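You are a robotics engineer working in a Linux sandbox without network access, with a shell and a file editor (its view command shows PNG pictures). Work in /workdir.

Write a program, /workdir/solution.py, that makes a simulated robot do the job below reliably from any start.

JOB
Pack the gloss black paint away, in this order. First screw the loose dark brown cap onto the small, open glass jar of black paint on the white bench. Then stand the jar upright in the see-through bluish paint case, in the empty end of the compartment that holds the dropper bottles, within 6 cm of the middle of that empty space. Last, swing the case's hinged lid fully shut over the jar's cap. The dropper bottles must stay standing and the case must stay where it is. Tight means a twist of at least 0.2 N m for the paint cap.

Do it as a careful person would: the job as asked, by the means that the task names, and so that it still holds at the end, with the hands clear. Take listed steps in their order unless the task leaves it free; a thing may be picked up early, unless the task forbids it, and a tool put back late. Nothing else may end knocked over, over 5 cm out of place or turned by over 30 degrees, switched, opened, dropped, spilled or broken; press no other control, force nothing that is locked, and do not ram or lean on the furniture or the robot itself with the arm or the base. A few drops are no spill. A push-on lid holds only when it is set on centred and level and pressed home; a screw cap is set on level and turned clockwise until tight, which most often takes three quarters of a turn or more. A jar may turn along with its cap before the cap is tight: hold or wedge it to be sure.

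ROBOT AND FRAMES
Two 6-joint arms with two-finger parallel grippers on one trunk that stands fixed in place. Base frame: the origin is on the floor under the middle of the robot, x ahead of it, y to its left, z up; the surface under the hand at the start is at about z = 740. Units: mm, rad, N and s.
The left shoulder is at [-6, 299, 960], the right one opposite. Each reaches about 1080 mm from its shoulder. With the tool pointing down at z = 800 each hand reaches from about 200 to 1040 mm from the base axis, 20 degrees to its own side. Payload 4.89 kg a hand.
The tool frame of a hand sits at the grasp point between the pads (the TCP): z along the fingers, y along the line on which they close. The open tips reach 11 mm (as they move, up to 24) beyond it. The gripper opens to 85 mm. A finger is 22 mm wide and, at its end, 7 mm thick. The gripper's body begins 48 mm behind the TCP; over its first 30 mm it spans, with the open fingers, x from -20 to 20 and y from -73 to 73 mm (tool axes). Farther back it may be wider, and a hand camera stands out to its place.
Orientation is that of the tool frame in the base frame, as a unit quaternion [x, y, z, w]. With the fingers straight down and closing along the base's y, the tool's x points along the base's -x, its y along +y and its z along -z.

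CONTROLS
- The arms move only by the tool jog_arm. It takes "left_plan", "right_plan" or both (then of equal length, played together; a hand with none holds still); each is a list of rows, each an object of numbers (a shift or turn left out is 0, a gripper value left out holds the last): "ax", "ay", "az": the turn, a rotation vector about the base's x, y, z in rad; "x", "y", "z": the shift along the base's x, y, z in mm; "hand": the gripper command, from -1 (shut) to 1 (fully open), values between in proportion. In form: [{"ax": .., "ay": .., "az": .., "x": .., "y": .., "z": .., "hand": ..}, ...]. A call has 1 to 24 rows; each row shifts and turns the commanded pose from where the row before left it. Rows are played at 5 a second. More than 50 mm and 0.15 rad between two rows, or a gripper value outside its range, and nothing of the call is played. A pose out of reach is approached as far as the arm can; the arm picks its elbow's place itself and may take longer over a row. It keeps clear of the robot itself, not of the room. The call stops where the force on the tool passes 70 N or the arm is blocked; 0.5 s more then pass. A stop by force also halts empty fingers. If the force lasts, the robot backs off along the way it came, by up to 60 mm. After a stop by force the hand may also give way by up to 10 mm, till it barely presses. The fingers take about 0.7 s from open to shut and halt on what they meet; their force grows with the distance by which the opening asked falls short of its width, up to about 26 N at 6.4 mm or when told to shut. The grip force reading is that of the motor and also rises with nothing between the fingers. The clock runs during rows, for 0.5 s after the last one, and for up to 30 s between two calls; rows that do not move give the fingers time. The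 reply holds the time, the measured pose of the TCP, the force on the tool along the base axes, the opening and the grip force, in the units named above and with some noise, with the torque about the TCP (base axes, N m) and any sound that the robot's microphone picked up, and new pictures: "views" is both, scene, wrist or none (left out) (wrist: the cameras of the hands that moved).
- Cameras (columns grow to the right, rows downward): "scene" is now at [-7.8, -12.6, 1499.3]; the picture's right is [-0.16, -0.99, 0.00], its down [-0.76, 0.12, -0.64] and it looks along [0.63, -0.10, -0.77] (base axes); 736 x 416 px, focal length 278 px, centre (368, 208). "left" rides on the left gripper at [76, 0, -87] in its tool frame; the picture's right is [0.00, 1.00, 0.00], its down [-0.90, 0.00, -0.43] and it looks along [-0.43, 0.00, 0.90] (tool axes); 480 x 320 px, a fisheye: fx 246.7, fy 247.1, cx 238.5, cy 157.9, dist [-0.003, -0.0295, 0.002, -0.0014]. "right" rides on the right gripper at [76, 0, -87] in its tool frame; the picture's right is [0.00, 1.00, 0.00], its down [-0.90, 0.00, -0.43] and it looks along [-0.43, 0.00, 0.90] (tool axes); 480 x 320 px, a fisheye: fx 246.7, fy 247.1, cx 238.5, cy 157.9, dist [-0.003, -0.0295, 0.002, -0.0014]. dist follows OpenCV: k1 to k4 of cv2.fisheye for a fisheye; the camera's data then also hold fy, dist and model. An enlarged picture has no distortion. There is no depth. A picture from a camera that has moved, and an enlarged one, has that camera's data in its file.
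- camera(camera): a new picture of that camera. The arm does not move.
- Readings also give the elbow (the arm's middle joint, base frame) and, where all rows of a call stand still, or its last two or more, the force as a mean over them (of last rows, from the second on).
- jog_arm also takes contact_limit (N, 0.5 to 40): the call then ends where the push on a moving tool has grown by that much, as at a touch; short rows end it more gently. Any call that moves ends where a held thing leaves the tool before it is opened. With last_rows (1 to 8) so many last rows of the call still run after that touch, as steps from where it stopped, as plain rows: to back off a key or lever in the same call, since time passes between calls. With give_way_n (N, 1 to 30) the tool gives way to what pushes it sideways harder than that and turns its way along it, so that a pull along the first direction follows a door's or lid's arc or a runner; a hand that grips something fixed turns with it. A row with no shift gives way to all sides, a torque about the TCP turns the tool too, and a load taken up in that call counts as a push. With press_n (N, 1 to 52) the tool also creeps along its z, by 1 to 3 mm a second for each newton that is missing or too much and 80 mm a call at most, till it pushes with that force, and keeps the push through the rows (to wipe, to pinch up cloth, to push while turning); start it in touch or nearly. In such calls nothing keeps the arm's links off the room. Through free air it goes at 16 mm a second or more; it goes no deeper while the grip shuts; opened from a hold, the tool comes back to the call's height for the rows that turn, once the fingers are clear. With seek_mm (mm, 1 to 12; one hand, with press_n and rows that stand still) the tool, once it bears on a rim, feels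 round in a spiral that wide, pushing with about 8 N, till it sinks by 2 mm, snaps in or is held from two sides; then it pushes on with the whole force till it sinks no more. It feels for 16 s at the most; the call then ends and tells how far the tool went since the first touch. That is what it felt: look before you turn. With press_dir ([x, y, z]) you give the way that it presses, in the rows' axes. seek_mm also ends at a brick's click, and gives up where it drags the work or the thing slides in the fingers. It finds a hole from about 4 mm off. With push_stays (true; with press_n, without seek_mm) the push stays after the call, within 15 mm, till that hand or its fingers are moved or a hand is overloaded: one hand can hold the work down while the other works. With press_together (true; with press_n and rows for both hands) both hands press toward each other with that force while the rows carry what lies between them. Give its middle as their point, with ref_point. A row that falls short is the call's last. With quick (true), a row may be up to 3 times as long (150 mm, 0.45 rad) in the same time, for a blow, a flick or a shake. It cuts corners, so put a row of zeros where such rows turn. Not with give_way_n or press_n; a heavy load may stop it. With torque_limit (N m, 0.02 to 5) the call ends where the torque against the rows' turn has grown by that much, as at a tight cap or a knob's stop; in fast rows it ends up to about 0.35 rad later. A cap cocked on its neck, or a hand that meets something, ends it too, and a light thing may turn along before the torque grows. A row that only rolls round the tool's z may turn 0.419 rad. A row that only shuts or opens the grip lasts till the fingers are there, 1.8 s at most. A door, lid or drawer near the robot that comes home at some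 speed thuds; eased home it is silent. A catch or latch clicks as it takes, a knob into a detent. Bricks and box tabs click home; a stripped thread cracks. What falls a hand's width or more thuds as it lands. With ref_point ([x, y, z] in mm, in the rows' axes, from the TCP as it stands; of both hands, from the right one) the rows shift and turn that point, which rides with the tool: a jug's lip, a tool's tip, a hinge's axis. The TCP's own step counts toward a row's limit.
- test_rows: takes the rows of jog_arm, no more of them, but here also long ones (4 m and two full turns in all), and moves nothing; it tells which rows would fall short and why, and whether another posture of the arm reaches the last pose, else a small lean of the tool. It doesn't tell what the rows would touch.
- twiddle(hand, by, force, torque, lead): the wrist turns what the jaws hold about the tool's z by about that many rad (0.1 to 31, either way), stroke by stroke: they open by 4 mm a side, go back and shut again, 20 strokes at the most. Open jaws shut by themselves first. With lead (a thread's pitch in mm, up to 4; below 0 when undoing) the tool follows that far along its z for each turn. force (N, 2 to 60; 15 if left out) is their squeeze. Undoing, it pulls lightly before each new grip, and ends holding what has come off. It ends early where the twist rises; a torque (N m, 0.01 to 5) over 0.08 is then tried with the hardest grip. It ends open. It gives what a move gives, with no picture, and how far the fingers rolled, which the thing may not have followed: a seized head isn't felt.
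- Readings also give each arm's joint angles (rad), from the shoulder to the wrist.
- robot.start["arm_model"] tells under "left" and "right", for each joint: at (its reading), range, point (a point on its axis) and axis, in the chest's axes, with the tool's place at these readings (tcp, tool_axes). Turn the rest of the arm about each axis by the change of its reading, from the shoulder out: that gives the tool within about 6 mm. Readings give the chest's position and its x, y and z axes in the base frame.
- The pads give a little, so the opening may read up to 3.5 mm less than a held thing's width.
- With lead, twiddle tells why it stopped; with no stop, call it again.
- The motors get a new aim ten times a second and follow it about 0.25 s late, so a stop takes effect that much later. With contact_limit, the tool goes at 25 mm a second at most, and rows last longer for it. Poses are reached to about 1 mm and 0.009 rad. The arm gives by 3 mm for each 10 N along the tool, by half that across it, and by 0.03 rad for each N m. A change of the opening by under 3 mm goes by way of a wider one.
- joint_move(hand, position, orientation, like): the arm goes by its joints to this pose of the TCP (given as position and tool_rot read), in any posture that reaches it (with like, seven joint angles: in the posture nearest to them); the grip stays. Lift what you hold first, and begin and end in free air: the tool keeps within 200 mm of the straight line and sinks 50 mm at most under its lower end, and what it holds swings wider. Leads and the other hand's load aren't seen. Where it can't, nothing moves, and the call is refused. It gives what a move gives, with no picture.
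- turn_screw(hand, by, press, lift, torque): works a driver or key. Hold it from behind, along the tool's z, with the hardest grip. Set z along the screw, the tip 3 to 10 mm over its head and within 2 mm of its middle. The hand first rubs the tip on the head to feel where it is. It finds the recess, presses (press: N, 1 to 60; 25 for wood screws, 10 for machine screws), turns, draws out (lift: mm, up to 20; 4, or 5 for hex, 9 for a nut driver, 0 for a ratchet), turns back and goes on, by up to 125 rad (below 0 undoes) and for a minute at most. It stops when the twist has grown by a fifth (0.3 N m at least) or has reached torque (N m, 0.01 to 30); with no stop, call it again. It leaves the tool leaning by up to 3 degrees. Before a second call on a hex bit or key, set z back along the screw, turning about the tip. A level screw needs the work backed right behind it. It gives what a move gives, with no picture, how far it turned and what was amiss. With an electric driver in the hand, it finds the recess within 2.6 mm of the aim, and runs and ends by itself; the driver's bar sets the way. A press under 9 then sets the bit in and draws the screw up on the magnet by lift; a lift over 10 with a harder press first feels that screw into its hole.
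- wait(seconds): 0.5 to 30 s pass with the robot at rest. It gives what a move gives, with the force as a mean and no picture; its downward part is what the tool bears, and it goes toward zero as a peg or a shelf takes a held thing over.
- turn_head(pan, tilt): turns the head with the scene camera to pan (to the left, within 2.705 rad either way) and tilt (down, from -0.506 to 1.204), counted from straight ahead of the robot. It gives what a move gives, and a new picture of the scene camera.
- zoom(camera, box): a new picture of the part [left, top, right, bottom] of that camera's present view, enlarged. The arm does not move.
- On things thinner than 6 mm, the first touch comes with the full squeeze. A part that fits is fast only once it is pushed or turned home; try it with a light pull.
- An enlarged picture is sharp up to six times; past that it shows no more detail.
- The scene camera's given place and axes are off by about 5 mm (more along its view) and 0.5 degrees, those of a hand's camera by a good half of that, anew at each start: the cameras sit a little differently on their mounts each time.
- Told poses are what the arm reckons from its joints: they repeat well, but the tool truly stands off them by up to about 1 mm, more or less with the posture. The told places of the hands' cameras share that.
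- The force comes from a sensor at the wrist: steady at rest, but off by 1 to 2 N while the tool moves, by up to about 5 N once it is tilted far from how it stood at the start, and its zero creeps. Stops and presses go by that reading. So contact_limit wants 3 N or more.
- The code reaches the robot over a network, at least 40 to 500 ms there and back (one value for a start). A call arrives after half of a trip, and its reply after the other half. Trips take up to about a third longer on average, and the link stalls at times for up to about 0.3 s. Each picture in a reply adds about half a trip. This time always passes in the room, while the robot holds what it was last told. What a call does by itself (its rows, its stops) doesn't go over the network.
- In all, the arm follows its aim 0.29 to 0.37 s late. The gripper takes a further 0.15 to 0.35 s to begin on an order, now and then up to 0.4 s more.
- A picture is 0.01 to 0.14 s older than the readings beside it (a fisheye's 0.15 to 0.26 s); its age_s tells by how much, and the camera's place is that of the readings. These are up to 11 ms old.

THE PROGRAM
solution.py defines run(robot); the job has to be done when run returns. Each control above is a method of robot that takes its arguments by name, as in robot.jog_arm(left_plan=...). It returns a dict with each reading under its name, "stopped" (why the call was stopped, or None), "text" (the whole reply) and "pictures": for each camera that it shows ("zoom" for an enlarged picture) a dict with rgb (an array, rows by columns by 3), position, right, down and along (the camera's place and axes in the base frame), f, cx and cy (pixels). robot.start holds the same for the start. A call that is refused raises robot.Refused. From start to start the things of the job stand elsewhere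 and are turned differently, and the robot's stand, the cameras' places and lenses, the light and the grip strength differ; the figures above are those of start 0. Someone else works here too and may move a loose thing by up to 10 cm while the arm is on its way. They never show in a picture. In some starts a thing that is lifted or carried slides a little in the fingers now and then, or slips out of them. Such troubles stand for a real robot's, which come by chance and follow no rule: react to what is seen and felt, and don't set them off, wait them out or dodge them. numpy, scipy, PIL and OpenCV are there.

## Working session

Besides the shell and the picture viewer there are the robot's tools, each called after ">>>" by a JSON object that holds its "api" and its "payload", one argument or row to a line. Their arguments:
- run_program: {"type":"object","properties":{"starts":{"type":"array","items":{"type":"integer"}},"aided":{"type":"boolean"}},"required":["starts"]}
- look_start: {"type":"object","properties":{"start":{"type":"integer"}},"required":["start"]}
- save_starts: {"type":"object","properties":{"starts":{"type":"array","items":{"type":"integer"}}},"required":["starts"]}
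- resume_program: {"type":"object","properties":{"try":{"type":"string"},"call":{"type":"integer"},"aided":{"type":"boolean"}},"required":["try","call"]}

Start 0 reads:
time: 0.0
left_position: [375.8, 96.8, 1249.3]
left_tool_rot: [0.0, 1.0, 0.0, 0.0]
left_contact_force: [0.0, 0.0, 0.0]
left_ft_torque: [0.0, 0.0, 0.0]
left_width: 85.2
left_grip_force: 0.0
left_joint angles: [0.496, -0.106, 0.0, 1.396, 1.29, 1.571, 0.496]
left_elbow: [17.1, 434.9, 1383.0]
right_position: [435.1, -189.6, 1238.7]
right_tool_rot: [0.0, 1.0, 0.0, 0.0]
right_contact_force: [0.0, 0.0, 0.0]
right_ft_torque: [0.0, 0.0, 0.0]
right_width: 85.2
right_grip_force: 0.1
right_joint angles: [0.241, -0.141, 0.0, 1.454, 1.314, 1.571, 0.241]
right_elbow: [0.0, -427.9, 1381.1]
chest position: [0.0, -0.0, 959.8]
chest axes: [[1.0, 0.0002, 0.0], [-0.0002, 1.0, 0.0], [0.0, 0.0, 1.0]]
head pan, tilt: [-0.159, 0.874]
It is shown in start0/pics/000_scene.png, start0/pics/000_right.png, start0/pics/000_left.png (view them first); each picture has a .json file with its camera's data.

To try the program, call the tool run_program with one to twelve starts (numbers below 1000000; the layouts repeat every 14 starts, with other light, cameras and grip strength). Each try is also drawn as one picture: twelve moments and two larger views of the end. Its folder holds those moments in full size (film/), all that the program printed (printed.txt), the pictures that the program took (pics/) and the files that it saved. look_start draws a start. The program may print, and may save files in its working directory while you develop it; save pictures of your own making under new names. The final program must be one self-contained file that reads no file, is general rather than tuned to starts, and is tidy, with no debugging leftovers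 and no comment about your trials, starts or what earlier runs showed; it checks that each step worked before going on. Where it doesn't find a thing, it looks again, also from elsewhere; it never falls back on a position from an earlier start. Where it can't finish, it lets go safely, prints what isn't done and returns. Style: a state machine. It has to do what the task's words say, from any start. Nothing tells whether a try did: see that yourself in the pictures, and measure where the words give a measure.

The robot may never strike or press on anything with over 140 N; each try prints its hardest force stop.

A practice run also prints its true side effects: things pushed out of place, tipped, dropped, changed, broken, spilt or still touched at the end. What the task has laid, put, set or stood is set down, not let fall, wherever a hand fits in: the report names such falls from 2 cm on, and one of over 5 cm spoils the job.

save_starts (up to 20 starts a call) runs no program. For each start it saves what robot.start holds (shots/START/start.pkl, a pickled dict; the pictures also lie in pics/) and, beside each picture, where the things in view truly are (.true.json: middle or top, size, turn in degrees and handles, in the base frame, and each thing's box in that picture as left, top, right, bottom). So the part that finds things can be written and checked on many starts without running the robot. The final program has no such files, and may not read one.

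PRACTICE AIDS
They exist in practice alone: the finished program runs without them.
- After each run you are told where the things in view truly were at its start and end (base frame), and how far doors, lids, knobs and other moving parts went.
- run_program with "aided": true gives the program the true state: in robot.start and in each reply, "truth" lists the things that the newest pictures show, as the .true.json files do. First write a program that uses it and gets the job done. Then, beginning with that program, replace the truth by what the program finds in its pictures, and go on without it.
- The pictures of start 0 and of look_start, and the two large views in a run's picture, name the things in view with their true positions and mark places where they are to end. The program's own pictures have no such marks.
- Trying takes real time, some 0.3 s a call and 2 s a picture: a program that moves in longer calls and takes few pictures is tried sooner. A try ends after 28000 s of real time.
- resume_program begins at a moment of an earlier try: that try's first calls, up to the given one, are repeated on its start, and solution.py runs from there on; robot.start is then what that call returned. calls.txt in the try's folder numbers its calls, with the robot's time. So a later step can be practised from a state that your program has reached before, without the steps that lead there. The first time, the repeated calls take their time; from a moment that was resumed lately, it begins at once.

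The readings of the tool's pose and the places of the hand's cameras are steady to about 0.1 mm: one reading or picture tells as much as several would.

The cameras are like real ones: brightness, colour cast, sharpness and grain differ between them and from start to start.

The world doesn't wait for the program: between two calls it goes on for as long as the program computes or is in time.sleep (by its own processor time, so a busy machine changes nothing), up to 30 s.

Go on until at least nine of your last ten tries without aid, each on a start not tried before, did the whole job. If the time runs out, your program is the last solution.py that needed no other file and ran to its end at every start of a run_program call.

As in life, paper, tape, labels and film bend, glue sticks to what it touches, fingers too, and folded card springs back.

```bash
cd /workdir; ls -laR . | head -50; cat start0/pics/*.json; nproc; free -g; python3 -c "import cv2, scipy, numpy, PIL; print(cv2.__version__, scipy.__version__, numpy.__version__)"; pip list 2>/dev/null
```

```text
.:
total 16
drwxr-xr-x  4 agent agent 4096 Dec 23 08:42 .
drwxr-xr-x 22 root  root  4096 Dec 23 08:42 ..
drwxr-xr-x  2 agent agent 4096 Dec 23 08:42 pics
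drwxr-xr-x  3 agent agent 4096 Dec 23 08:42 start0

./pics:
total 8
drwxr-xr-x 2 agent agent 4096 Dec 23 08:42 .
drwxr-xr-x 4 agent agent 4096 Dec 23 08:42 ..

./start0:
total 12
drwxr-xr-x 3 agent agent 4096 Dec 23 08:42 .
drwxr-xr-x 4 agent agent 4096 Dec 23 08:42 ..
drwxr-xr-x 2 agent agent 4096 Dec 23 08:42 pics

./start0/pics:
total 1084
drwxr-xr-x 2 agent agent   4096 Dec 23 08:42 .
drwxr-xr-x 3 agent agent   4096 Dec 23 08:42 ..
-rw-r--r-- 1 agent agent    263 Jan  1  1970 000_left.json
-rw-r--r-- 1 agent agent 233476 Jan  1  1970 000_left.png
-rw-r--r-- 1 agent agent    268 Jan  1  1970 000_right.json
-rw-r--r-- 1 agent agent 274641 Jan  1  1970 000_right.png
-rw-r--r-- 1 agent agent    196 Jan  1  1970 000_scene.json
-rw-r--r-- 1 agent agent 570370 Jan  1  1970 000_scene.png
{"position": [300.0, 97.4, 1336.6], "right": [-0.0019, 1.0, 0.001], "down": [0.9028, 0.0013, 0.43], "along": [0.43, 0.0018, -0.9028], "f": 246.7, "cx": 238.5, "cy": 157.9, "fy": 247.1, "dist": [-0.003, -0.0295, 0.002, -0.0014], "model": "fisheye", "age_s": 0.186}{"position": [357.5, -189.8, 1326.0], "right": [-0.0007, 1.0, 0.0014], "down": [0.9023, -0.0, 0.4311], "along": [0.4311, 0.0016, -0.9023], "f": 246.7, "cx": 238.5, "cy": 157.9, "fy": 247.1, "dist": [-0.003, -0.0295, 0.002, -0.0014], "model": "fisheye", "age_s": 0.155}{"position": [-7.8, -12.6, 1499.3], "right": [-0.1583, -0.9874, 0.0], "down": [-0.7576, 0.1215, -0.6413], "along": [0.6332, -0.1015, -0.7673], "f": 278.1, "cx": 368.0, "cy": 208.0, "age_s": 0.019}2
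               total        used        free      shared  buff/cache   available
Mem:               3           0           3           0           0           3
Swap:              0           0           0
4.12.0 1.16.1 2.3.5
```

View /workdir/start0/pics/000_scene.png

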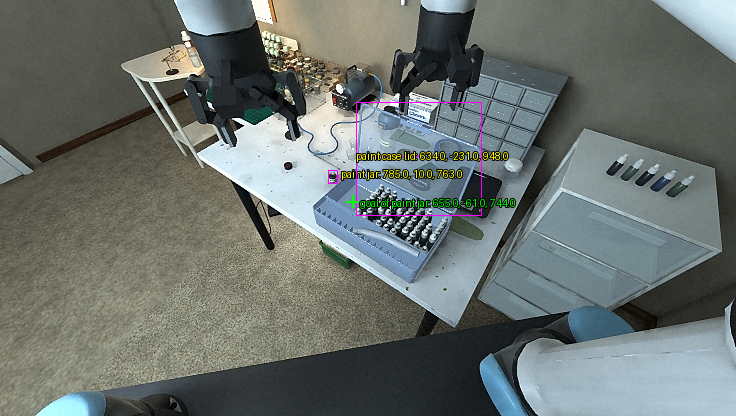

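View /workdir/start0/pics/000_right.png

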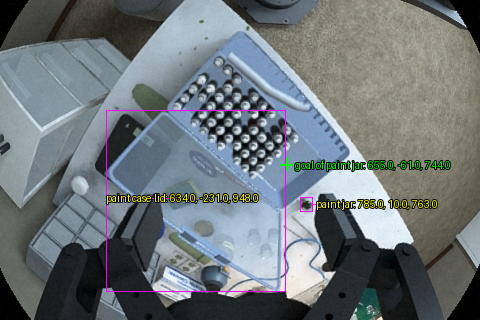

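View /workdir/start0/pics/000_left.png

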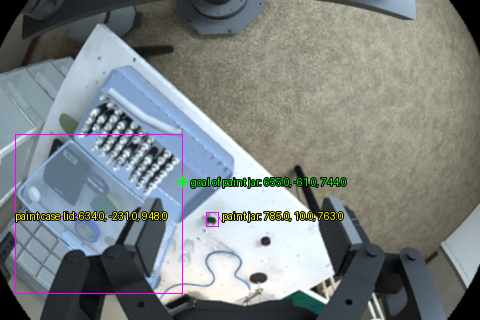

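>>> {"api": "save_starts", "payload": {
  "starts": [0,1,2,3,4,5,6,7,8,9,10,11,12,13]
}}

```text
shots/0: start.pkl, pics/000_scene.true.json, pics/000_right.true.json, pics/000_left.true.json
shots/1: start.pkl, pics/000_scene.true.json, pics/000_right.true.json, pics/000_left.true.json
shots/2: start.pkl, pics/000_scene.true.json, pics/000_right.true.json, pics/000_left.true.json
shots/3: start.pkl, pics/000_scene.true.json, pics/000_right.true.json, pics/000_left.true.json
shots/4: start.pkl, pics/000_scene.true.json, pics/000_right.true.json, pics/000_left.true.json
shots/5: start.pkl, pics/000_scene.true.json, pics/000_right.true.json, pics/000_left.true.json
shots/6: start.pkl, pics/000_scene.true.json, pics/000_right.true.json, pics/000_left.true.json
shots/7: start.pkl, pics/000_scene.true.json, pics/000_right.true.json, pics/000_left.true.json
shots/8: start.pkl, pics/000_scene.true.json, pics/000_right.true.json, pics/000_left.true.json
shots/9: start.pkl, pics/000_scene.true.json, pics/000_right.true.json, pics/000_left.true.json
shots/10: start.pkl, pics/000_scene.true.json, pics/000_right.true.json, pics/000_left.true.json
shots/11: start.pkl, pics/000_scene.true.json, pics/000_right.true.json, pics/000_left.true.json
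shots/12: start.pkl, pics/000_scene.true.json, pics/000_right.true.json, pics/000_left.true.json
shots/13: start.pkl, pics/000_scene.true.json, pics/000_right.true.json, pics/000_left.true.json
```

```bash
cd /workdir; ls -R shots/0; cat shots/0/pics/*.true.json; python3 -c "
import pickle, numpy as np
s=pickle.load(open('shots/0/start.pkl','rb'))
for k,v in s.items():
    if k=='pictures':
        for c,p in v.items(): print(c,{a:(b.shape if a=='rgb' else b) for a,b in p.items()})
    else: print(k,':',v)
"
```

```text
shots/0:
pics
start.pkl

shots/0/pics:
000_left.json
000_left.png
000_left.true.json
000_right.json
000_right.png
000_right.true.json
000_scene.json
000_scene.png
000_scene.true.json
{"time_s": 0.0, "things": [{"name": "paint jar", "centre": [785.0, 10.0, 763.0], "size": [34.0, 34.0, 47.0], "yaw": -99.0, "tilt": 0, "foot_top_z": [740.0, 787.0], "box": [206, 212, 218, 226]}, {"name": "paint case", "top": [560.0, -156.0, 744.0], "size": [150.0, 360.0], "yaw": 135.0}, {"name": "paint case lid", "centre": [634.0, -231.0, 948.0], "handles": [[650.0, -247.0, 1061.0]], "moves": "turns", "axis": [0.71, 0.71, 0.0], "pivot": [619.0, -215.0, 826.0], "now": 100.0, "shut_open": [0.0, 100.0], "box": [15, 134, 182, 293]}]}{"time_s": 0.0, "things": [{"name": "paint jar", "centre": [785.0, 10.0, 763.0], "size": [34.0, 34.0, 47.0], "yaw": -99.0, "tilt": 0, "foot_top_z": [740.0, 787.0], "box": [300, 197, 312, 211]}, {"name": "paint case", "top": [560.0, -156.0, 744.0], "size": [150.0, 360.0], "yaw": 135.0}, {"name": "paint case lid", "centre": [634.0, -231.0, 948.0], "handles": [[650.0, -247.0, 1061.0]], "moves": "turns", "axis": [0.71, 0.71, 0.0], "pivot": [619.0, -215.0, 826.0], "now": 100.0, "shut_open": [0.0, 100.0], "box": [106, 110, 285, 291]}]}{"time_s": 0.0, "things":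 [{"name": "paint jar", "centre": [785.0, 10.0, 763.0], "size": [34.0, 34.0, 47.0], "yaw": -99.0, "tilt": 0, "foot_top_z": [740.0, 787.0], "box": [328, 170, 337, 183]}, {"name": "paint case", "top": [560.0, -156.0, 744.0], "size": [150.0, 360.0], "yaw": 135.0}, {"name": "paint case lid", "centre": [634.0, -231.0, 948.0], "handles": [[650.0, -247.0, 1061.0]], "moves": "turns", "axis": [0.71, 0.71, 0.0], "pivot": [619.0, -215.0, 826.0], "now": 100.0, "shut_open": [0.0, 100.0], "box": [356, 102, 481, 215]}]}stopped : None
text : time: 0.0
left_position: [375.8, 96.8, 1249.3]
left_tool_rot: [0.0, 1.0, 0.0, 0.0]
left_contact_force: [0.0, 0.0, 0.0]
left_ft_torque: [0.0, 0.0, 0.0]
left_width: 85.2
left_grip_force: 0.0
left_joint angles: [0.496, -0.106, 0.0, 1.396, 1.29, 1.571, 0.496]
left_elbow: [17.1, 434.9, 1383.0]
right_position: [435.1, -189.6, 1238.7]
right_tool_rot: [0.0, 1.0, 0.0, 0.0]
right_contact_force: [0.0, 0.0, 0.0]
right_ft_torque: [0.0, 0.0, 0.0]
right_width: 85.2
right_grip_force: 0.1
right_joint angles: [0.241, -0.141, 0.0, 1.454, 1.314, 1.571, 0.241]
right_elbow: [0.0, -427.9, 1381.1]
chest position: [0.0, -0.0, 959.8]
chest axes: [[1.0, 0.0002, 0.0], [-0.0002, 1.0, 0.0], [0.0, 0.0, 1.0]]
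head pan, tilt: [-0.159, 0.874]
time : 0.0
left_position : [375.8, 96.8, 1249.3]
left_tool_rot : [0.0, 1.0, 0.0, 0.0]
left_contact_force : [0.0, 0.0, 0.0]
left_ft_torque : [0.0, 0.0, 0.0]
left_width : 85.2
left_grip_force : 0.0
left_joint angles : [0.496, -0.106, 0.0, 1.396, 1.29, 1.571, 0.496]
left_elbow : [17.1, 434.9, 1383.0]
right_position : [435.1, -189.6, 1238.7]
right_tool_rot : [0.0, 1.0, 0.0, 0.0]
right_contact_force : [0.0, 0.0, 0.0]
right_ft_torque : [0.0, 0.0, 0.0]
right_width : 85.2
right_grip_force : 0.1
right_joint angles : [0.241, -0.141, 0.0, 1.454, 1.314, 1.571, 0.241]
right_elbow : [0.0, -427.9, 1381.1]
chest position : [0.0, -0.0, 959.8]
chest axes : [[1.0, 0.0002, 0.0], [-0.0002, 1.0, 0.0], [0.0, 0.0, 1.0]]
head pan, tilt : [-0.159, 0.874]
scene {'position': array([  -7.8,  -12.6, 1499.3]), 'right': array([-0.1583, -0.9874,  0.    ]), 'down': array([-0.7576,  0.1215, -0.6413]), 'along': array([ 0.6332, -0.1015, -0.7673]), 'f': 278.1, 'cx': 368.0, 'cy': 208.0, 'age_s': 0.019, 'rgb': (416, 736, 3)}
right {'position': array([ 357.5, -189.8, 1326. ]), 'right': array([-7.0e-04,  1.0e+00,  1.4e-03]), 'down': array([ 0.9023, -0.    ,  0.4311]), 'along': array([ 0.4311,  0.0016, -0.9023]), 'f': 246.7, 'cx': 238.5, 'cy': 157.9, 'fy': 247.1, 'dist': array([-0.003 , -0.0295,  0.002 , -0.0014]), 'model': 'fisheye', 'age_s': 0.155, 'rgb': (320, 480, 3)}
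left {'position': array([ 300. ,   97.4, 1336.6]), 'right': array([-0.0019,  1.    ,  0.001 ]), 'down': array([0.9028, 0.0013, 0.43  ]), 'along': array([ 0.43  ,  0.0018, -0.9028]), 'f': 246.7, 'cx': 238.5, 'cy': 157.9, 'fy': 247.1, 'dist': array([-0.003 , -0.0295,  0.002 , -0.0014]), 'model': 'fisheye', 'age_s': 0.186, 'rgb': (320, 480, 3)}
arm_model : {'left': {'at': [0.49567, -0.10612, 0.0, 1.39557, 1.2891, 1.57062, 0.49602], 'range': [[-2.96706, 2.96706], [-1.65806, 1.95477], [0.0, 0.0], [0.03491, 2.86234], [-1.15192, 4.76475], [-2.96706, 2.96706], [-3.05433, 3.05433]], 'point': [[60.0, 420.0, 0.0], [-5.6, 298.6, 0.0], [-5.6, 298.6, 0.0], [17.1, 435.2, 422.6], [348.4, 256.2, 531.5], [288.0, 144.4, 531.5], [375.9, 96.9, 431.4]], 'axis': [[0.0, 0.0, -1.0], [0.4756, 0.8797, 0.0], [0.0, 0.0, 0.0], [0.4756, 0.8797, 0.0], [-0.4756, -0.8797, 0.0], [0.8797, -0.4756, -0.0003], [0.0003, 0.0, 1.0]], 'slides': [False, False, False, False, False, False, False], 'tcp': [375.9, 96.9, 289.4], 'tool_axes': [[-1.0, -0.0004, 0.0003], [-0.0004, 1.0, 0.0], [-0.0003, 0.0, -1.0]]}, 'right': {'at': [0.24086, -0.1419, 0.0, 1.45473, 1.31371, 1.57045, 0.24173], 'range': [[-2.96706, 2.96706], [-1.65806, 1.95477], [0.0, 0.0], [0.03491, 2.86234], [-1.15192, 4.76475], [-2.96706, 2.96706], [-3.05433, 3.05433]], 'point': [[60.0, -420.0, 0.0], [27.1, -286.0, 0.0], [27.1, -286.0, 0.0], [0.0, -427.5, 420.7], [368.1, -337.1, 520.7], [337.8, -213.8, 520.7], [435.0, -189.9, 420.8]], 'axis': [[0.0, 0.0, 1.0], [-0.2385, 0.9711, 0.0], [0.0, 0.0, 0.0], [-0.2385, 0.9711, 0.0], [0.2385, -0.9711, 0.0], [-0.9711, -0.2385, -0.0008], [0.0007, 0.0005, -1.0]], 'slides': [False, False, False, False, False, False, False], 'tcp': [435.1, -189.8, 278.7], 'tool_axes': [[-1.0, 0.0008, -0.0007], [0.0008, 1.0, 0.0005], [0.0007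, 0.0005, -1.0]]}}
```

```bash
cd /workdir; mkdir -p dev; python3 -c "
import pickle, json, numpy as np, cv2
ims=[]
for i in range(14):
    s=pickle.load(open(f'shots/{i}/start.pkl','rb'))
    print(i, s['left_position'], s['right_position'], s['chest position'], s['head pan, tilt'], s['scene']['f'], s['scene']['position'], s['left']['f'])
    seen=set()
    for c in ['scene','left','right']:
        for t in json.load(open(f'shots/{i}/pics/000_{c}.true.json'))['things']:
            if t['name'] in seen: continue
            seen.add(t['name'])
            print('    ',{k:v for k,v in t.items() if k not in ('box','moves')})
    ims.append(s['scene']['rgb'][:,:,::-1])
ims+= [ims[0]*0]*2
for k in range(2):
    cv2.imwrite(f'dev/m{k}.png', np.vstack([np.hstack(ims[8*k+2*j:8*k+2*j+2]) for j in range(4)]))
"
```

```text
Traceback (most recent call last):
  File "<string>", line 6, in <module>
    print(i, s['left_position'], s['right_position'], s['chest position'], s['head pan, tilt'], s['scene']['f'], s['scene']['position'], s['left']['f'])
                                                                                                ~^^^^^^^^^
KeyError: 'scene'
```

View /workdir/dev/m0.png

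```text
The path /workdir/dev/m0.png does not exist. Please provide a valid path.
```

View /workdir/dev/m1.png

```text
The path /workdir/dev/m1.png does not exist. Please provide a valid path.
```

```bash
cd /workdir; mkdir -p dev; python3 -c "
import pickle, json, numpy as np, cv2
ims=[]
for i in range(14):
    s=pickle.load(open(f'shots/{i}/start.pkl','rb'))
    P=s['pictures']
    print(i, s['left_position'], s['right_position'], s['chest position'], s['head pan, tilt'], P['scene']['f'], P['scene']['position'], P['left']['f'])
    seen=set()
    for c in ['scene','left','right']:
        for t in json.load(open(f'shots/{i}/pics/000_{c}.true.json'))['things']:
            if t['name'] in seen: continue
            seen.add(t['name'])
            print('    ',[v for k,v in t.items() if k not in ('box','moves')])
    ims.append(P['scene']['rgb'][:,:,::-1])
ims+= [ims[0]*0]*2
for k in range(2):
    cv2.imwrite(f'dev/m{k}.png', np.vstack([np.hstack(ims[8*k+2*j:8*k+2*j+2]) for j in range(4)]))
"
```

```text
0 [375.8, 96.8, 1249.3] [435.1, -189.6, 1238.7] [0.0, -0.0, 959.8] [-0.159, 0.874] 278.1 [  -7.8  -12.6 1499.3] 246.7
     ['paint jar', [785.0, 10.0, 763.0], [34.0, 34.0, 47.0], -99.0, 0, [740.0, 787.0]]
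     ['paint case', [560.0, -156.0, 744.0], [150.0, 360.0], 135.0]
     ['paint case lid', [634.0, -231.0, 948.0], [[650.0, -247.0, 1061.0]], [0.71, 0.71, 0.0], [619.0, -215.0, 826.0], 100.0, [0.0, 100.0]]
1 [360.5, 145.0, 1267.2] [500.0, -253.3, 1192.1] [0.1, -0.1, 959.9] [-0.094, 0.672] 288.6 [   2.3   -8.4 1516.3] 246.7
     ['paint jar', [946.0, 215.0, 763.0], [34.0, 34.0, 47.0], -148.0, 0, [740.0, 787.0]]
     ['paint case', [560.0, -156.0, 744.0], [150.0, 360.0], 135.0]
     ['paint case lid', [634.0, -231.0, 948.0], [[650.0, -247.0, 1061.0]], [0.71, 0.71, 0.0], [619.0, -215.0, 826.0], 100.0, [0.0, 100.0]]
     ['dropper bottle', [501.0, -270.0, 784.0], [24.0, 23.0, 80.0], 135.0, 0, [744.0, 823.0]]
2 [461.9, 317.4, 1236.4] [445.0, -163.4, 1231.2] [-0.1, -0.3, 959.8] [-0.311, 0.724] 286.9 [  -3.5  -26.5 1511.8] 246.7
     ['paint jar', [831.0, 339.0, 763.0], [34.0, 34.0, 47.0], 157.0, 0, [740.0, 787.0]]
     ['paint case', [595.0, -121.0, 744.0], [150.0, 360.0], 135.0]
     ['paint case lid', [669.0, -195.0, 948.0], [[686.0, -212.0, 1061.0]], [0.71, 0.71, 0.0], [654.0, -180.0, 826.0], 100.0, [0.0, 100.0]]
3 [442.6, 169.1, 1251.6] [410.3, -237.4, 1275.8] [0.2, -0.1, 959.8] [-0.311, 0.829] 337.0 [  -8.2  -25.  1502.9] 246.7
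     ['paint jar', [692.0, 81.0, 763.0], [34.0, 34.0, 47.0], 130.0, 0, [740.0, 787.0]]
     ['paint case', [560.0, -156.0, 744.0], [150.0, 360.0], 135.0]
     ['paint case lid', [634.0, -231.0, 948.0], [[650.0, -247.0, 1061.0]], [0.71, 0.71, 0.0], [619.0, -215.0, 826.0], 100.0, [0.0, 100.0]]
4 [390.6, 402.5, 1208.0] [387.6, 4.9, 1234.1] [0.1, 0.0, 959.9] [0.581, 0.841] 317.2 [ -18.3   44.6 1502. ] 246.7
     ['paint jar', [380.0, 732.0, 763.0], [34.0, 34.0, 47.0], 118.0, 0, [740.0, 787.0]]
     ['paint case lid', [611.0, 235.0, 948.0], [[635.0, 235.0, 1061.0]], [0.0, 1.0, 0.0], [590.0, 235.0, 826.0], 100.0, [0.0, 100.0]]
     ['dropper bottle', [438.0, 301.0, 784.0], [24.0, 23.0, 80.0], -180.0, 0, [744.0, 823.0]]
5 [359.2, 146.5, 1301.9] [493.1, -267.2, 1232.9] [-0.1, -0.0, 960.1] [-0.457, 0.7] 308.5 [  -7.4  -38.7 1513.9] 246.7
     ['paint jar', [636.0, 98.0, 763.0], [34.0, 34.0, 47.0], -25.0, 0, [740.0, 787.0]]
     ['paint case', [560.0, -156.0, 744.0], [150.0, 360.0], 135.0]
     ['paint case lid', [634.0, -231.0, 948.0], [[650.0, -247.0, 1061.0]], [0.71, 0.71, 0.0], [619.0, -215.0, 826.0], 100.0, [0.0, 100.0]]
6 [512.3, 536.3, 1242.6] [384.6, 50.3, 1281.8] [0.1, -0.0, 960.0] [0.642, 0.84] 315.5 [ -21.    48.6 1502. ] 246.7
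     ['paint jar', [448.0, 554.0, 763.0], [34.0, 34.0, 47.0], 15.0, 0, [740.0, 787.0]]
     ['paint case', [456.0, 285.0, 744.0], [150.0, 360.0], 180.0]
     ['paint case lid', [561.0, 285.0, 948.0], [[585.0, 285.0, 1061.0]], [0.0, 1.0, 0.0], [540.0, 285.0, 826.0], 100.0, [0.0, 100.0]]
7 [386.7, 405.8, 1280.0] [387.0, 27.1, 1242.7] [-0.0, 0.0, 959.9] [0.232, 0.681] 257.1 [1.0000e-01 2.0300e+01 1.5155e+03] 246.7
     ['paint jar', [378.0, 614.0, 763.0], [34.0, 34.0, 47.0], 149.0, 0, [740.0, 787.0]]
     ['paint case lid', [561.0, 285.0, 948.0], [[585.0, 285.0, 1061.0]], [0.0, 1.0, 0.0], [540.0, 285.0, 826.0], 100.0, [0.0, 100.0]]
8 [151.5, 793.8, 1267.6] [473.7, 20.9, 1172.6] [0.1, 0.0, 960.0] [0.391, 0.864] 270.3 [ -12.2   30.5 1500.1] 246.7
     ['paint jar', [407.0, 756.0, 763.0], [34.0, 34.0, 47.0], -73.0, 0, [740.0, 787.0]]
     ['paint case lid', [611.0, 235.0, 948.0], [[635.0, 235.0, 1061.0]], [0.0, 1.0, 0.0], [590.0, 235.0, 826.0], 100.0, [0.0, 100.0]]
     ['dropper bottle', [491.0, 60.0, 784.0], [24.0, 23.0, 80.0], -180.0, 0, [744.0, 823.0]]
9 [150.1, 791.7, 1193.7] [382.0, 66.8, 1172.3] [0.0, 0.1, 960.0] [0.798, 0.759] 264.4 [ -26.6   60.9 1508.7] 246.7
     ['paint jar', [409.0, 694.0, 763.0], [34.0, 34.0, 47.0], 178.0, 0, [740.0, 787.0]]
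     ['paint case lid', [561.0, 285.0, 948.0], [[585.0, 285.0, 1061.0]], [0.0, 1.0, 0.0], [540.0, 285.0, 826.0], 100.0, [0.0, 100.0]]
     ['dropper bottle', [388.0, 110.0, 784.0], [24.0, 23.0, 80.0], -180.0, 0, [744.0, 823.0]]
10 [351.0, 437.1, 1294.8] [387.8, 8.0, 1194.0] [0.1, -0.1, 959.7] [0.56, 0.726] 306.0 [ -12.6   46.  1511.7] 246.7
     ['paint jar', [345.0, 822.0, 763.0], [34.0, 34.0, 47.0], 75.0, 0, [740.0, 787.0]]
     ['paint case', [456.0, 285.0, 744.0], [150.0, 360.0], 180.0]
     ['paint case lid', [561.0, 285.0, 948.0], [[585.0, 285.0, 1061.0]], [0.0, 1.0, 0.0], [540.0, 285.0, 826.0], 100.0, [0.0, 100.0]]
     ['dropper bottle', [388.0, 110.0, 784.0], [24.0, 23.0, 80.0], -180.0, 0, [744.0, 823.0]]
11 [357.0, 151.8, 1268.7] [366.8, -126.1, 1266.8] [0.0, -0.1, 960.2] [-0.136, 0.92] 252.3 [ -10.2  -10.4 1495.7] 246.7
     ['paint jar', [737.0, 180.0, 763.0], [34.0, 34.0, 47.0], -17.0, 0, [740.0, 787.0]]
     ['paint case', [560.0, -156.0, 744.0], [150.0, 360.0], 135.0]
     ['paint case lid', [634.0, -231.0, 948.0], [[650.0, -247.0, 1061.0]], [0.71, 0.71, 0.0], [619.0, -215.0, 826.0], 100.0, [0.0, 100.0]]
12 [363.2, 137.2, 1277.4] [348.2, -169.5, 1281.8] [-0.1, -0.1, 960.1] [-0.171, 0.761] 248.2 [  -2.2  -14.4 1508.7] 246.7
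     ['paint jar', [709.0, 33.0, 763.0], [34.0, 34.0, 47.0], -76.0, 0, [740.0, 787.0]]
     ['paint case', [560.0, -156.0, 744.0], [150.0, 360.0], 135.0]
     ['paint case lid', [634.0, -231.0, 948.0], [[650.0, -247.0, 1061.0]], [0.71, 0.71, 0.0], [619.0, -215.0, 826.0], 100.0, [0.0, 100.0]]
13 [428.6, 630.2, 1201.4] [386.8, 32.7, 1249.5] [-0.0, -0.2, 960.0] [0.291, 0.777] 263.4 [  -5.3   24.3 1507.3] 246.7
     ['paint jar', [456.0, 467.0, 763.0], [34.0, 34.0, 47.0], -35.0, 0, [740.0, 787.0]]
     ['paint case lid', [611.0, 235.0, 948.0], [[635.0, 235.0, 1061.0]], [0.0, 1.0, 0.0], [590.0, 235.0, 826.0], 100.0, [0.0, 100.0]]
```

View /workdir/dev/m0.png

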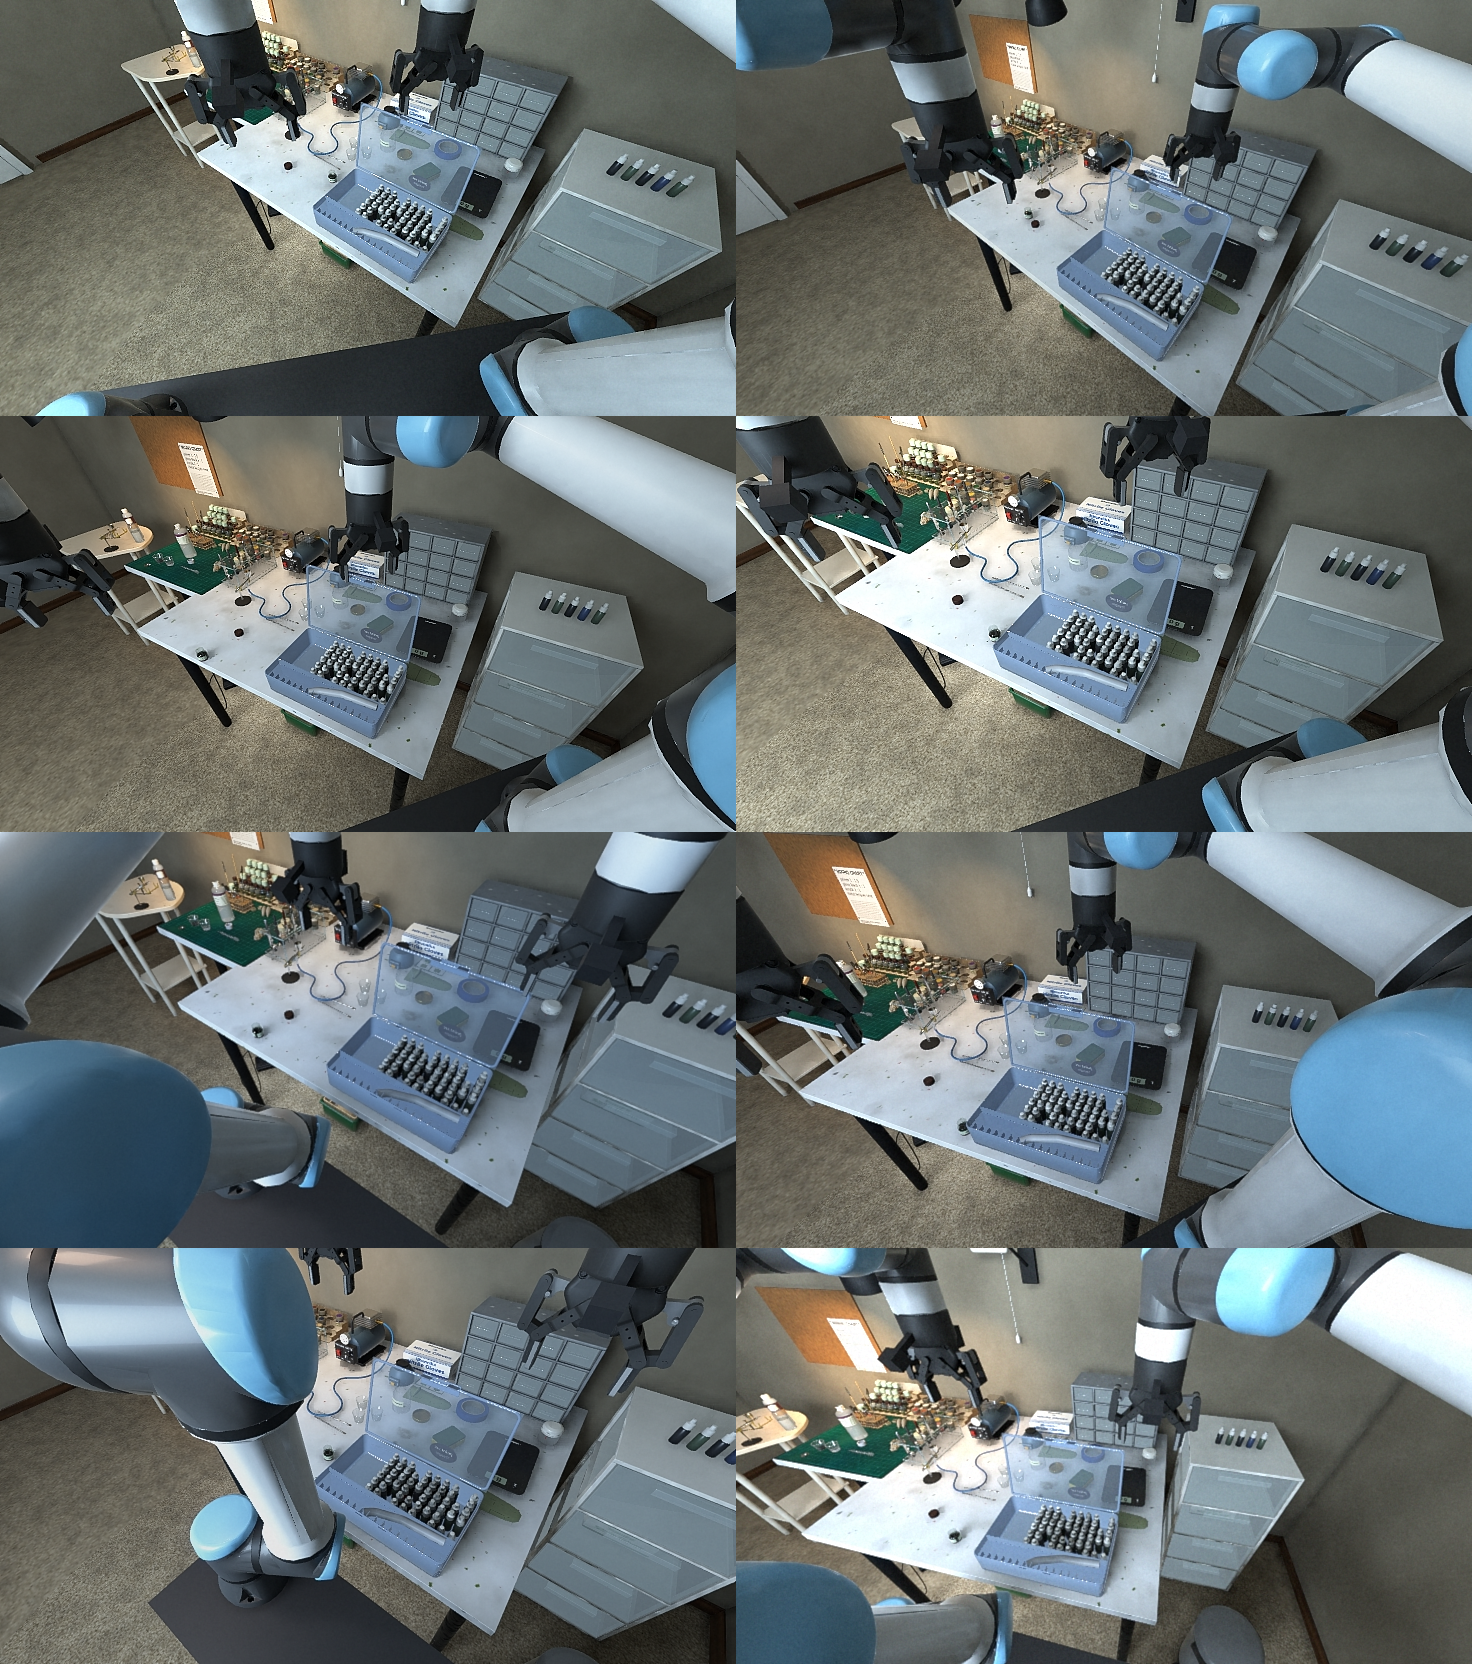

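View /workdir/dev/m1.png

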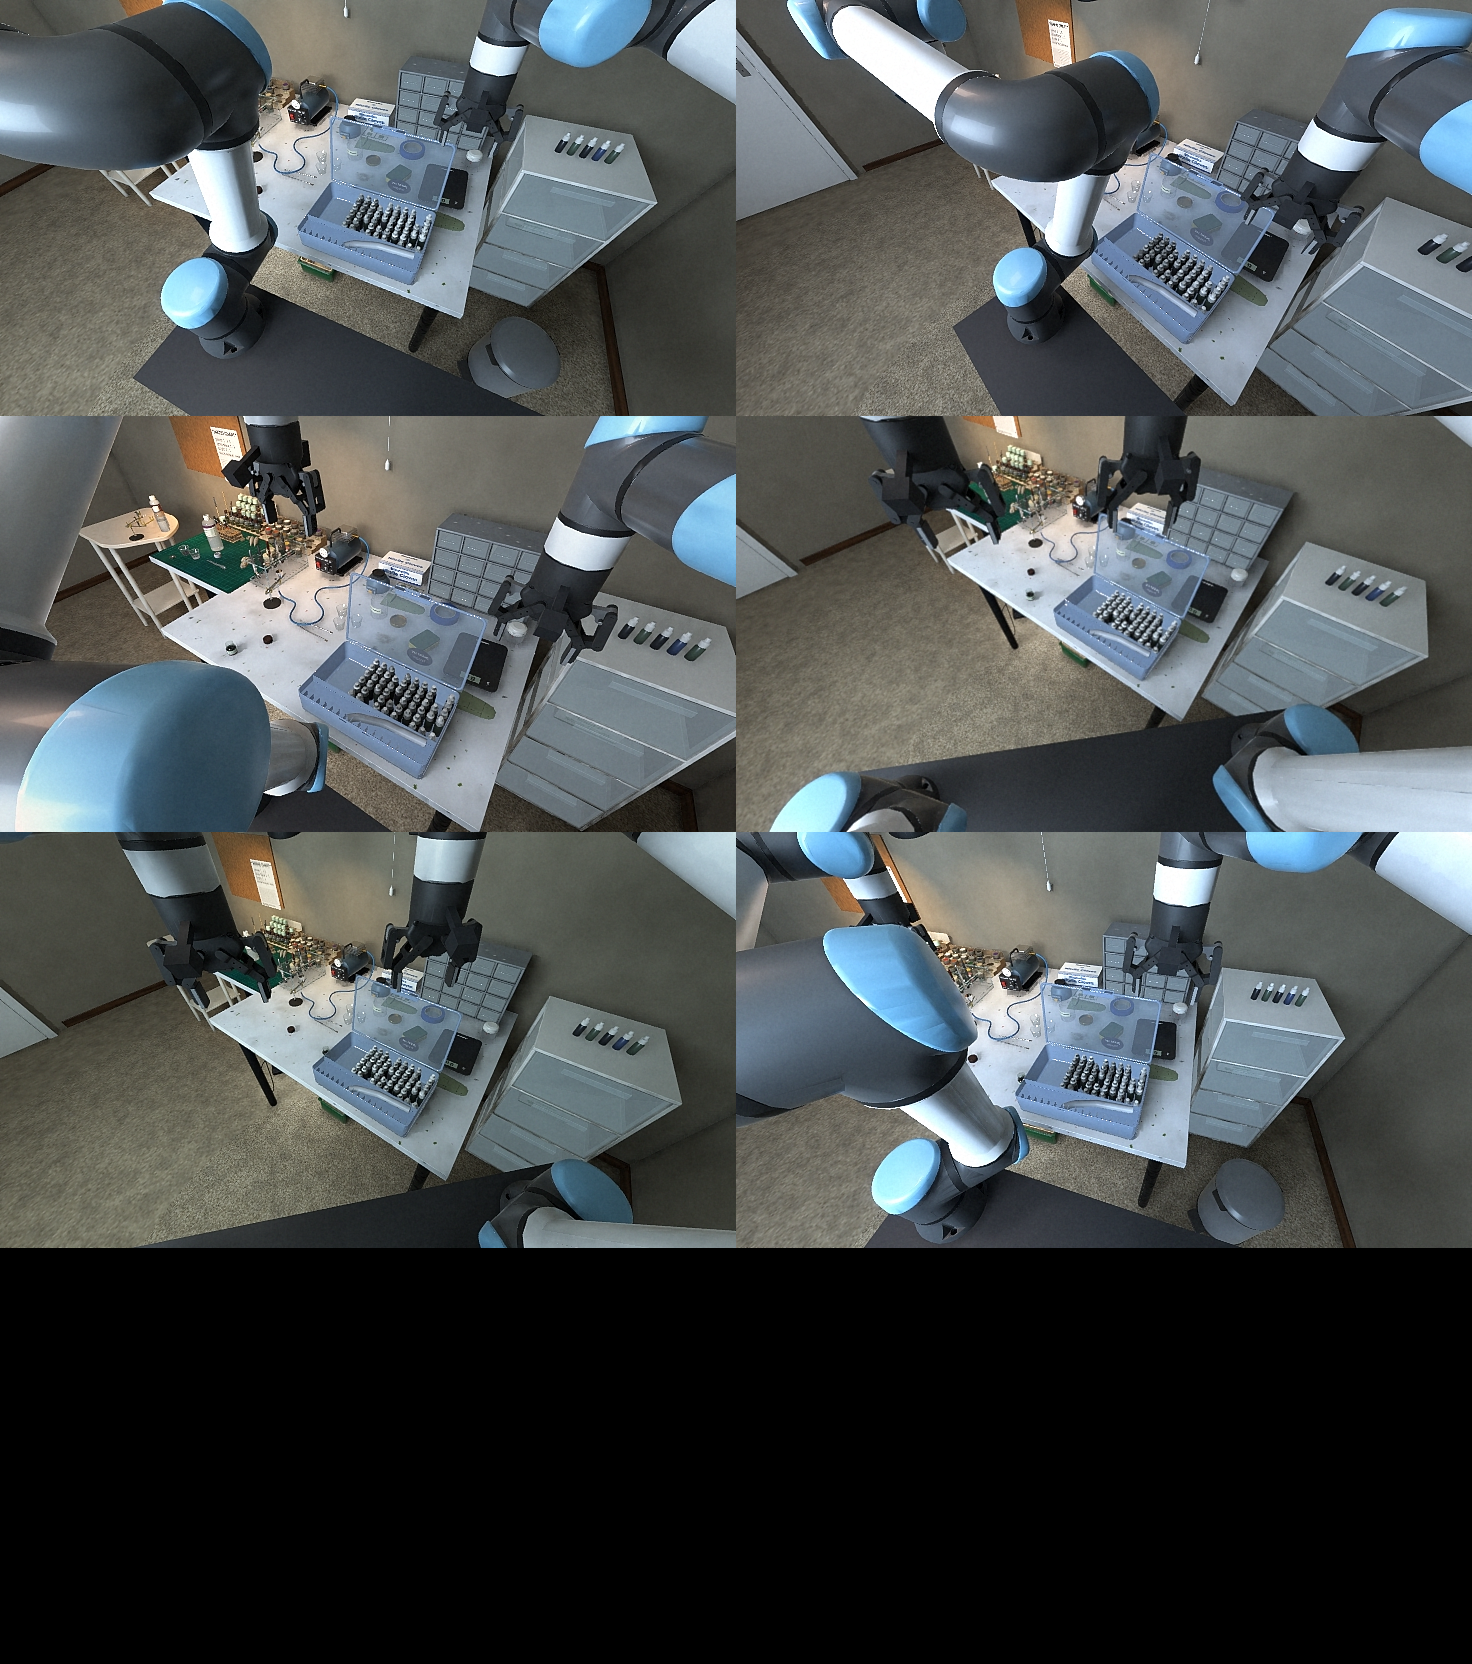

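```bash
cd /workdir; cat > dev/base0.py <<'EOF'
import os, pickle, time
import numpy as np, cv2
from scipy.spatial.transform import Rotation as Rot

def down(yaw):
    c, s = np.cos(yaw), np.sin(yaw)
    return np.array([[-c, -s, 0], [-s, c, 0], [0, 0, -1.0]])

class B:
    def __init__(s, robot):
        s.r = robot; s.last = robot.start; s.n = 0
    def pose(s, h):
        return np.array(s.last[h+'_position'], float), Rot.from_quat(s.last[h+'_tool_rot']).as_matrix()
    def call(s, name, **k):
        r = getattr(s.r, name)(**k)
        if 'left_position' in r: s.last = r
        return r
    def move(s, h, p=None, R=None, hand=None, step=40, **k):
        p0, R0 = s.pose(h)
        d = np.zeros(3) if p is None else np.array(p, float) - p0
        w = np.zeros(3) if R is None else Rot.from_matrix(R @ R0.T).as_rotvec()
        n = int(max(1, np.ceil(np.linalg.norm(d)/step), np.ceil(np.linalg.norm(w)/0.14)))
        row = dict(zip(['x','y','z','ax','ay','az'], map(float, np.r_[d, w]/n)))
        if hand is not None: row['hand'] = hand
        while n > 0:
            r = s.call('jog_arm', **{h+'_plan': [row]*min(n, 24)}, **k); n -= 24
            if r['stopped']: break
        s.show(h, r)
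        return r
    def show(s, h, r):
        print(f"t={r['time']}", h, r[h+'_position'], r[h+'_tool_rot'], 'F', r[h+'_contact_force'], 'T', r[h+'_ft_torque'], 'w', r[h+'_width'], r[h+'_grip_force'], 'stop', r['stopped'])
    def snap(s, cam, name, box=None):
        r = s.call('camera', camera=cam) if box is None else s.call('zoom', camera=cam, box=[int(b) for b in box])
        p = r['pictures'][cam if box is None else 'zoom']
        pickle.dump((p, {k: v for k, v in s.last.items() if k != 'pictures'}), open(name+'.pkl', 'wb'))
        cv2.imwrite(name+'.png', p['rgb'][:, :, ::-1])
        return r
EOF
cat dev/base0.py > solution.py; cat >> solution.py <<'EOF'

def run(robot):
    b = B(robot)
    print(os.getcwd(), os.listdir('.'))
    print(robot.start.get('truth'))
    r = b.snap('scene', 'a_scene', [270, 130, 390, 230])
    print(r['text']); print(r.keys()); print({k: (v.shape if k == 'rgb' else v) for k, v in r['pictures']['zoom'].items()}); print(r.get('truth'))
    b.snap('scene', 'a_case', [300, 90, 500, 290])
    r = b.move('left', [700, 150, 1000], down(-0.785))
    print(r['text'])
    r = b.snap('left', 'b_left'); print(r.get('truth'))
    b.move('left', [785, 10, 850], down(0))
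    r = b.snap('left', 'c_left'); print(r.get('truth'))
    r = b.snap('left', 'c_zoom', [180, 100, 300, 220]); print(r.get('truth')); print({k: (v.shape if k == 'rgb' else v) for k, v in r['pictures']['zoom'].items()})
    b.move('left', [800, 190, 830], down(0))
    r = b.snap('left', 'd_left'); print(r.get('truth'))
    r = b.snap('left', 'd_zoom', [160, 80, 320, 240])
    b.move('left', [800, 190, 1000], down(0))
    b.move('left', [600, -10, 1000], down(-0.785))
    r = b.snap('left', 'e_left'); print(r.get('truth'))
    r = b.snap('left', 'e_zoom', [100, 0, 420, 260])
EOF
```

```text
(no output)
```

>>> {"api": "run_program", "payload": {
  "starts": [0],
  "aided": true
}}

```text
start 0: the program ran to its end; ended at 12 s after 14 calls; force stops 0; side effects: none; picture: runs/002_start0/film.png
truly, at the start (base frame, mm): paint jar middle [785.0, 10.0, 763.0], turned -99.0 degrees; paint case top [560.0, -156.0, 744.0], turned 135.0 degrees; paint case lid middle [634.0, -231.0, 948.0], turned to 100.0 degrees (shut 0.0, open 100.0)
truly, at the end (base frame, mm): paint jar middle [785.0, 10.0, 763.0], turned -99.0 degrees; paint case lid middle [634.0, -231.0, 948.0], turned to 100.0 degrees (shut 0.0, open 100.0); dropper bottle middle [558.0, -61.0, 784.0], turned 135.0 degrees; dropper bottle middle [577.0, -80.0, 784.0], turned 135.0 degrees; dropper bottle middle [596.0, -99.0, 784.0], turned 135.0 degrees; dropper bottle middle [539.0, -80.0, 784.0], turned 135.0 degrees; dropper bottle middle [558.0, -99.0, 784.0], turned 135.0 degrees; dropper bottle middle [615.0, -118.0, 784.0], turned 135.0 degrees; dropper bottle middle [577.0, -118.0, 784.0], turned 135.0 degrees; dropper bottle middle [596.0, -137.0, 784.0], turned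 135.0 degrees; dropper bottle middle [634.0, -137.0, 784.0], turned 135.0 degrees; dropper bottle middle [558.0, -137.0, 784.0], turned 135.0 degrees; dropper bottle middle [615.0, -156.0, 784.0], turned 135.0 degrees; paint case middle [534.0, -131.0, 784.0], turned 135.0 degrees; dropper bottle middle [501.0, -118.0, 784.0], turned 135.0 degrees; dropper bottle middle [577.0, -156.0, 784.0], turned 135.0 degrees
truly, parts that move: paint case lid turns from 0 (shut) to 100 (open) degrees: 100 at the start, 100 to 100 on the way, 100 at the end
11.6 left [600.0, -10.1, 1000.0] [0.385, 0.923, 0.001, 0.0] F [0.1, 0.1, 0.1] T [0.0, 0.0, -0.02] w 85.2 0.1 stop None
[{'name': 'paint jar', 'centre': [785.0, 10.0, 763.0], 'size': [34.0, 34.0, 47.0], 'yaw': -99.0, 'tilt': 0, 'foot_top_z': [740.0, 787.0]}, {'name': 'paint case lid', 'centre': [634.0, -231.0, 948.0], 'handles': [[650.0, -247.0, 1061.0]], 'moves': 'turns', 'axis': [0.71, 0.71, 0.0], 'pivot': [619.0, -215.0, 826.0], 'now': 100.0, 'shut_open': [0.0, 100.0]}, {'name': 'dropper bottle', 'centre': [558.0, -61.0, 784.0], 'size': [24.0, 23.0, 80.0], 'yaw': 135.0, 'tilt': 0, 'foot_top_z': [744.0, 823.0]}, {'name': 'dropper bottle', 'centre': [577.0, -80.0, 784.0], 'size': [24.0, 23.0, 80.0], 'yaw': 135.0, 'tilt': 0, 'foot_top_z': [744.0, 823.0]}, {'name': 'dropper bottle', 'centre': [596.0, -99.0, 784.0], 'size': [24.0, 23.0, 80.0], 'yaw': 135.0, 'tilt': 0, 'foot_top_z': [744.0, 823.0]}, {'name': 'dropper bottle', 'centre': [539.0, -80.0, 784.0], 'size': [24.0, 23.0, 80.0], 'yaw': 135.0, 'tilt': 0, 'foot_top_z': [744.0, 823.0]}, {'name': 'dropper bottle', 'centre': [558.0, -99.0, 784.0], 'size': [24.0, 23.0, 80.0], 'yaw': 135.0, 'tilt': 0, 'foot_top_z': [744.0, 823.0]}, {'name': 'dropper bottle', 'centre': [615.0, -118.0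, 784.0], 'size': [24.0, 23.0, 80.0], 'yaw': 135.0, 'tilt': 0, 'foot_top_z': [744.0, 823.0]}, {'name': 'dropper bottle', 'centre': [577.0, -118.0, 784.0], 'size': [24.0, 23.0, 80.0], 'yaw': 135.0, 'tilt': 0, 'foot_top_z': [744.0, 823.0]}, {'name': 'dropper bottle', 'centre': [596.0, -137.0, 784.0], 'size': [24.0, 23.0, 80.0], 'yaw': 135.0, 'tilt': 0, 'foot_top_z': [744.0, 823.0]}, {'name': 'dropper bottle', 'centre': [634.0, -137.0, 784.0], 'size': [24.0, 23.0, 80.0], 'yaw': 135.0, 'tilt': 0, 'foot_top_z': [744.0, 823.0]}, {'name': 'dropper bottle', 'centre': [558.0, -137.0, 784.0], 'size': [24.0, 23.0, 80.0], 'yaw': 135.0, 'tilt': 0, 'foot_top_z': [744.0, 823.0]}, {'name': 'paint case', 'centre': [534.0, -131.0, 784.0], 'size': [238.0, 387.0, 87.0], 'yaw': 135.0, 'tilt': 0, 'foot_top_z': [740.0, 827.0]}, {'name': 'dropper bottle', 'centre': [615.0, -156.0, 784.0], 'size': [24.0, 23.0, 80.0], 'yaw': 135.0, 'tilt': 0, 'foot_top_z': [744.0, 823.0]}, {'name': 'dropper bottle', 'centre': [501.0, -118.0, 784.0], 'size': [24.0, 23.0, 80.0], 'yaw': 135.0, 'tilt': 0, 'foot_top_z': [744.0, 823.0]}, {'name': 'dropper bottle', 'centre': [577.0, -156.0, 784.0], 'size': [24.0, 23.0, 80.0], 'yaw': 135.0, 'tilt': 0, 'foot_top_z': [744.0, 823.0]}]
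```

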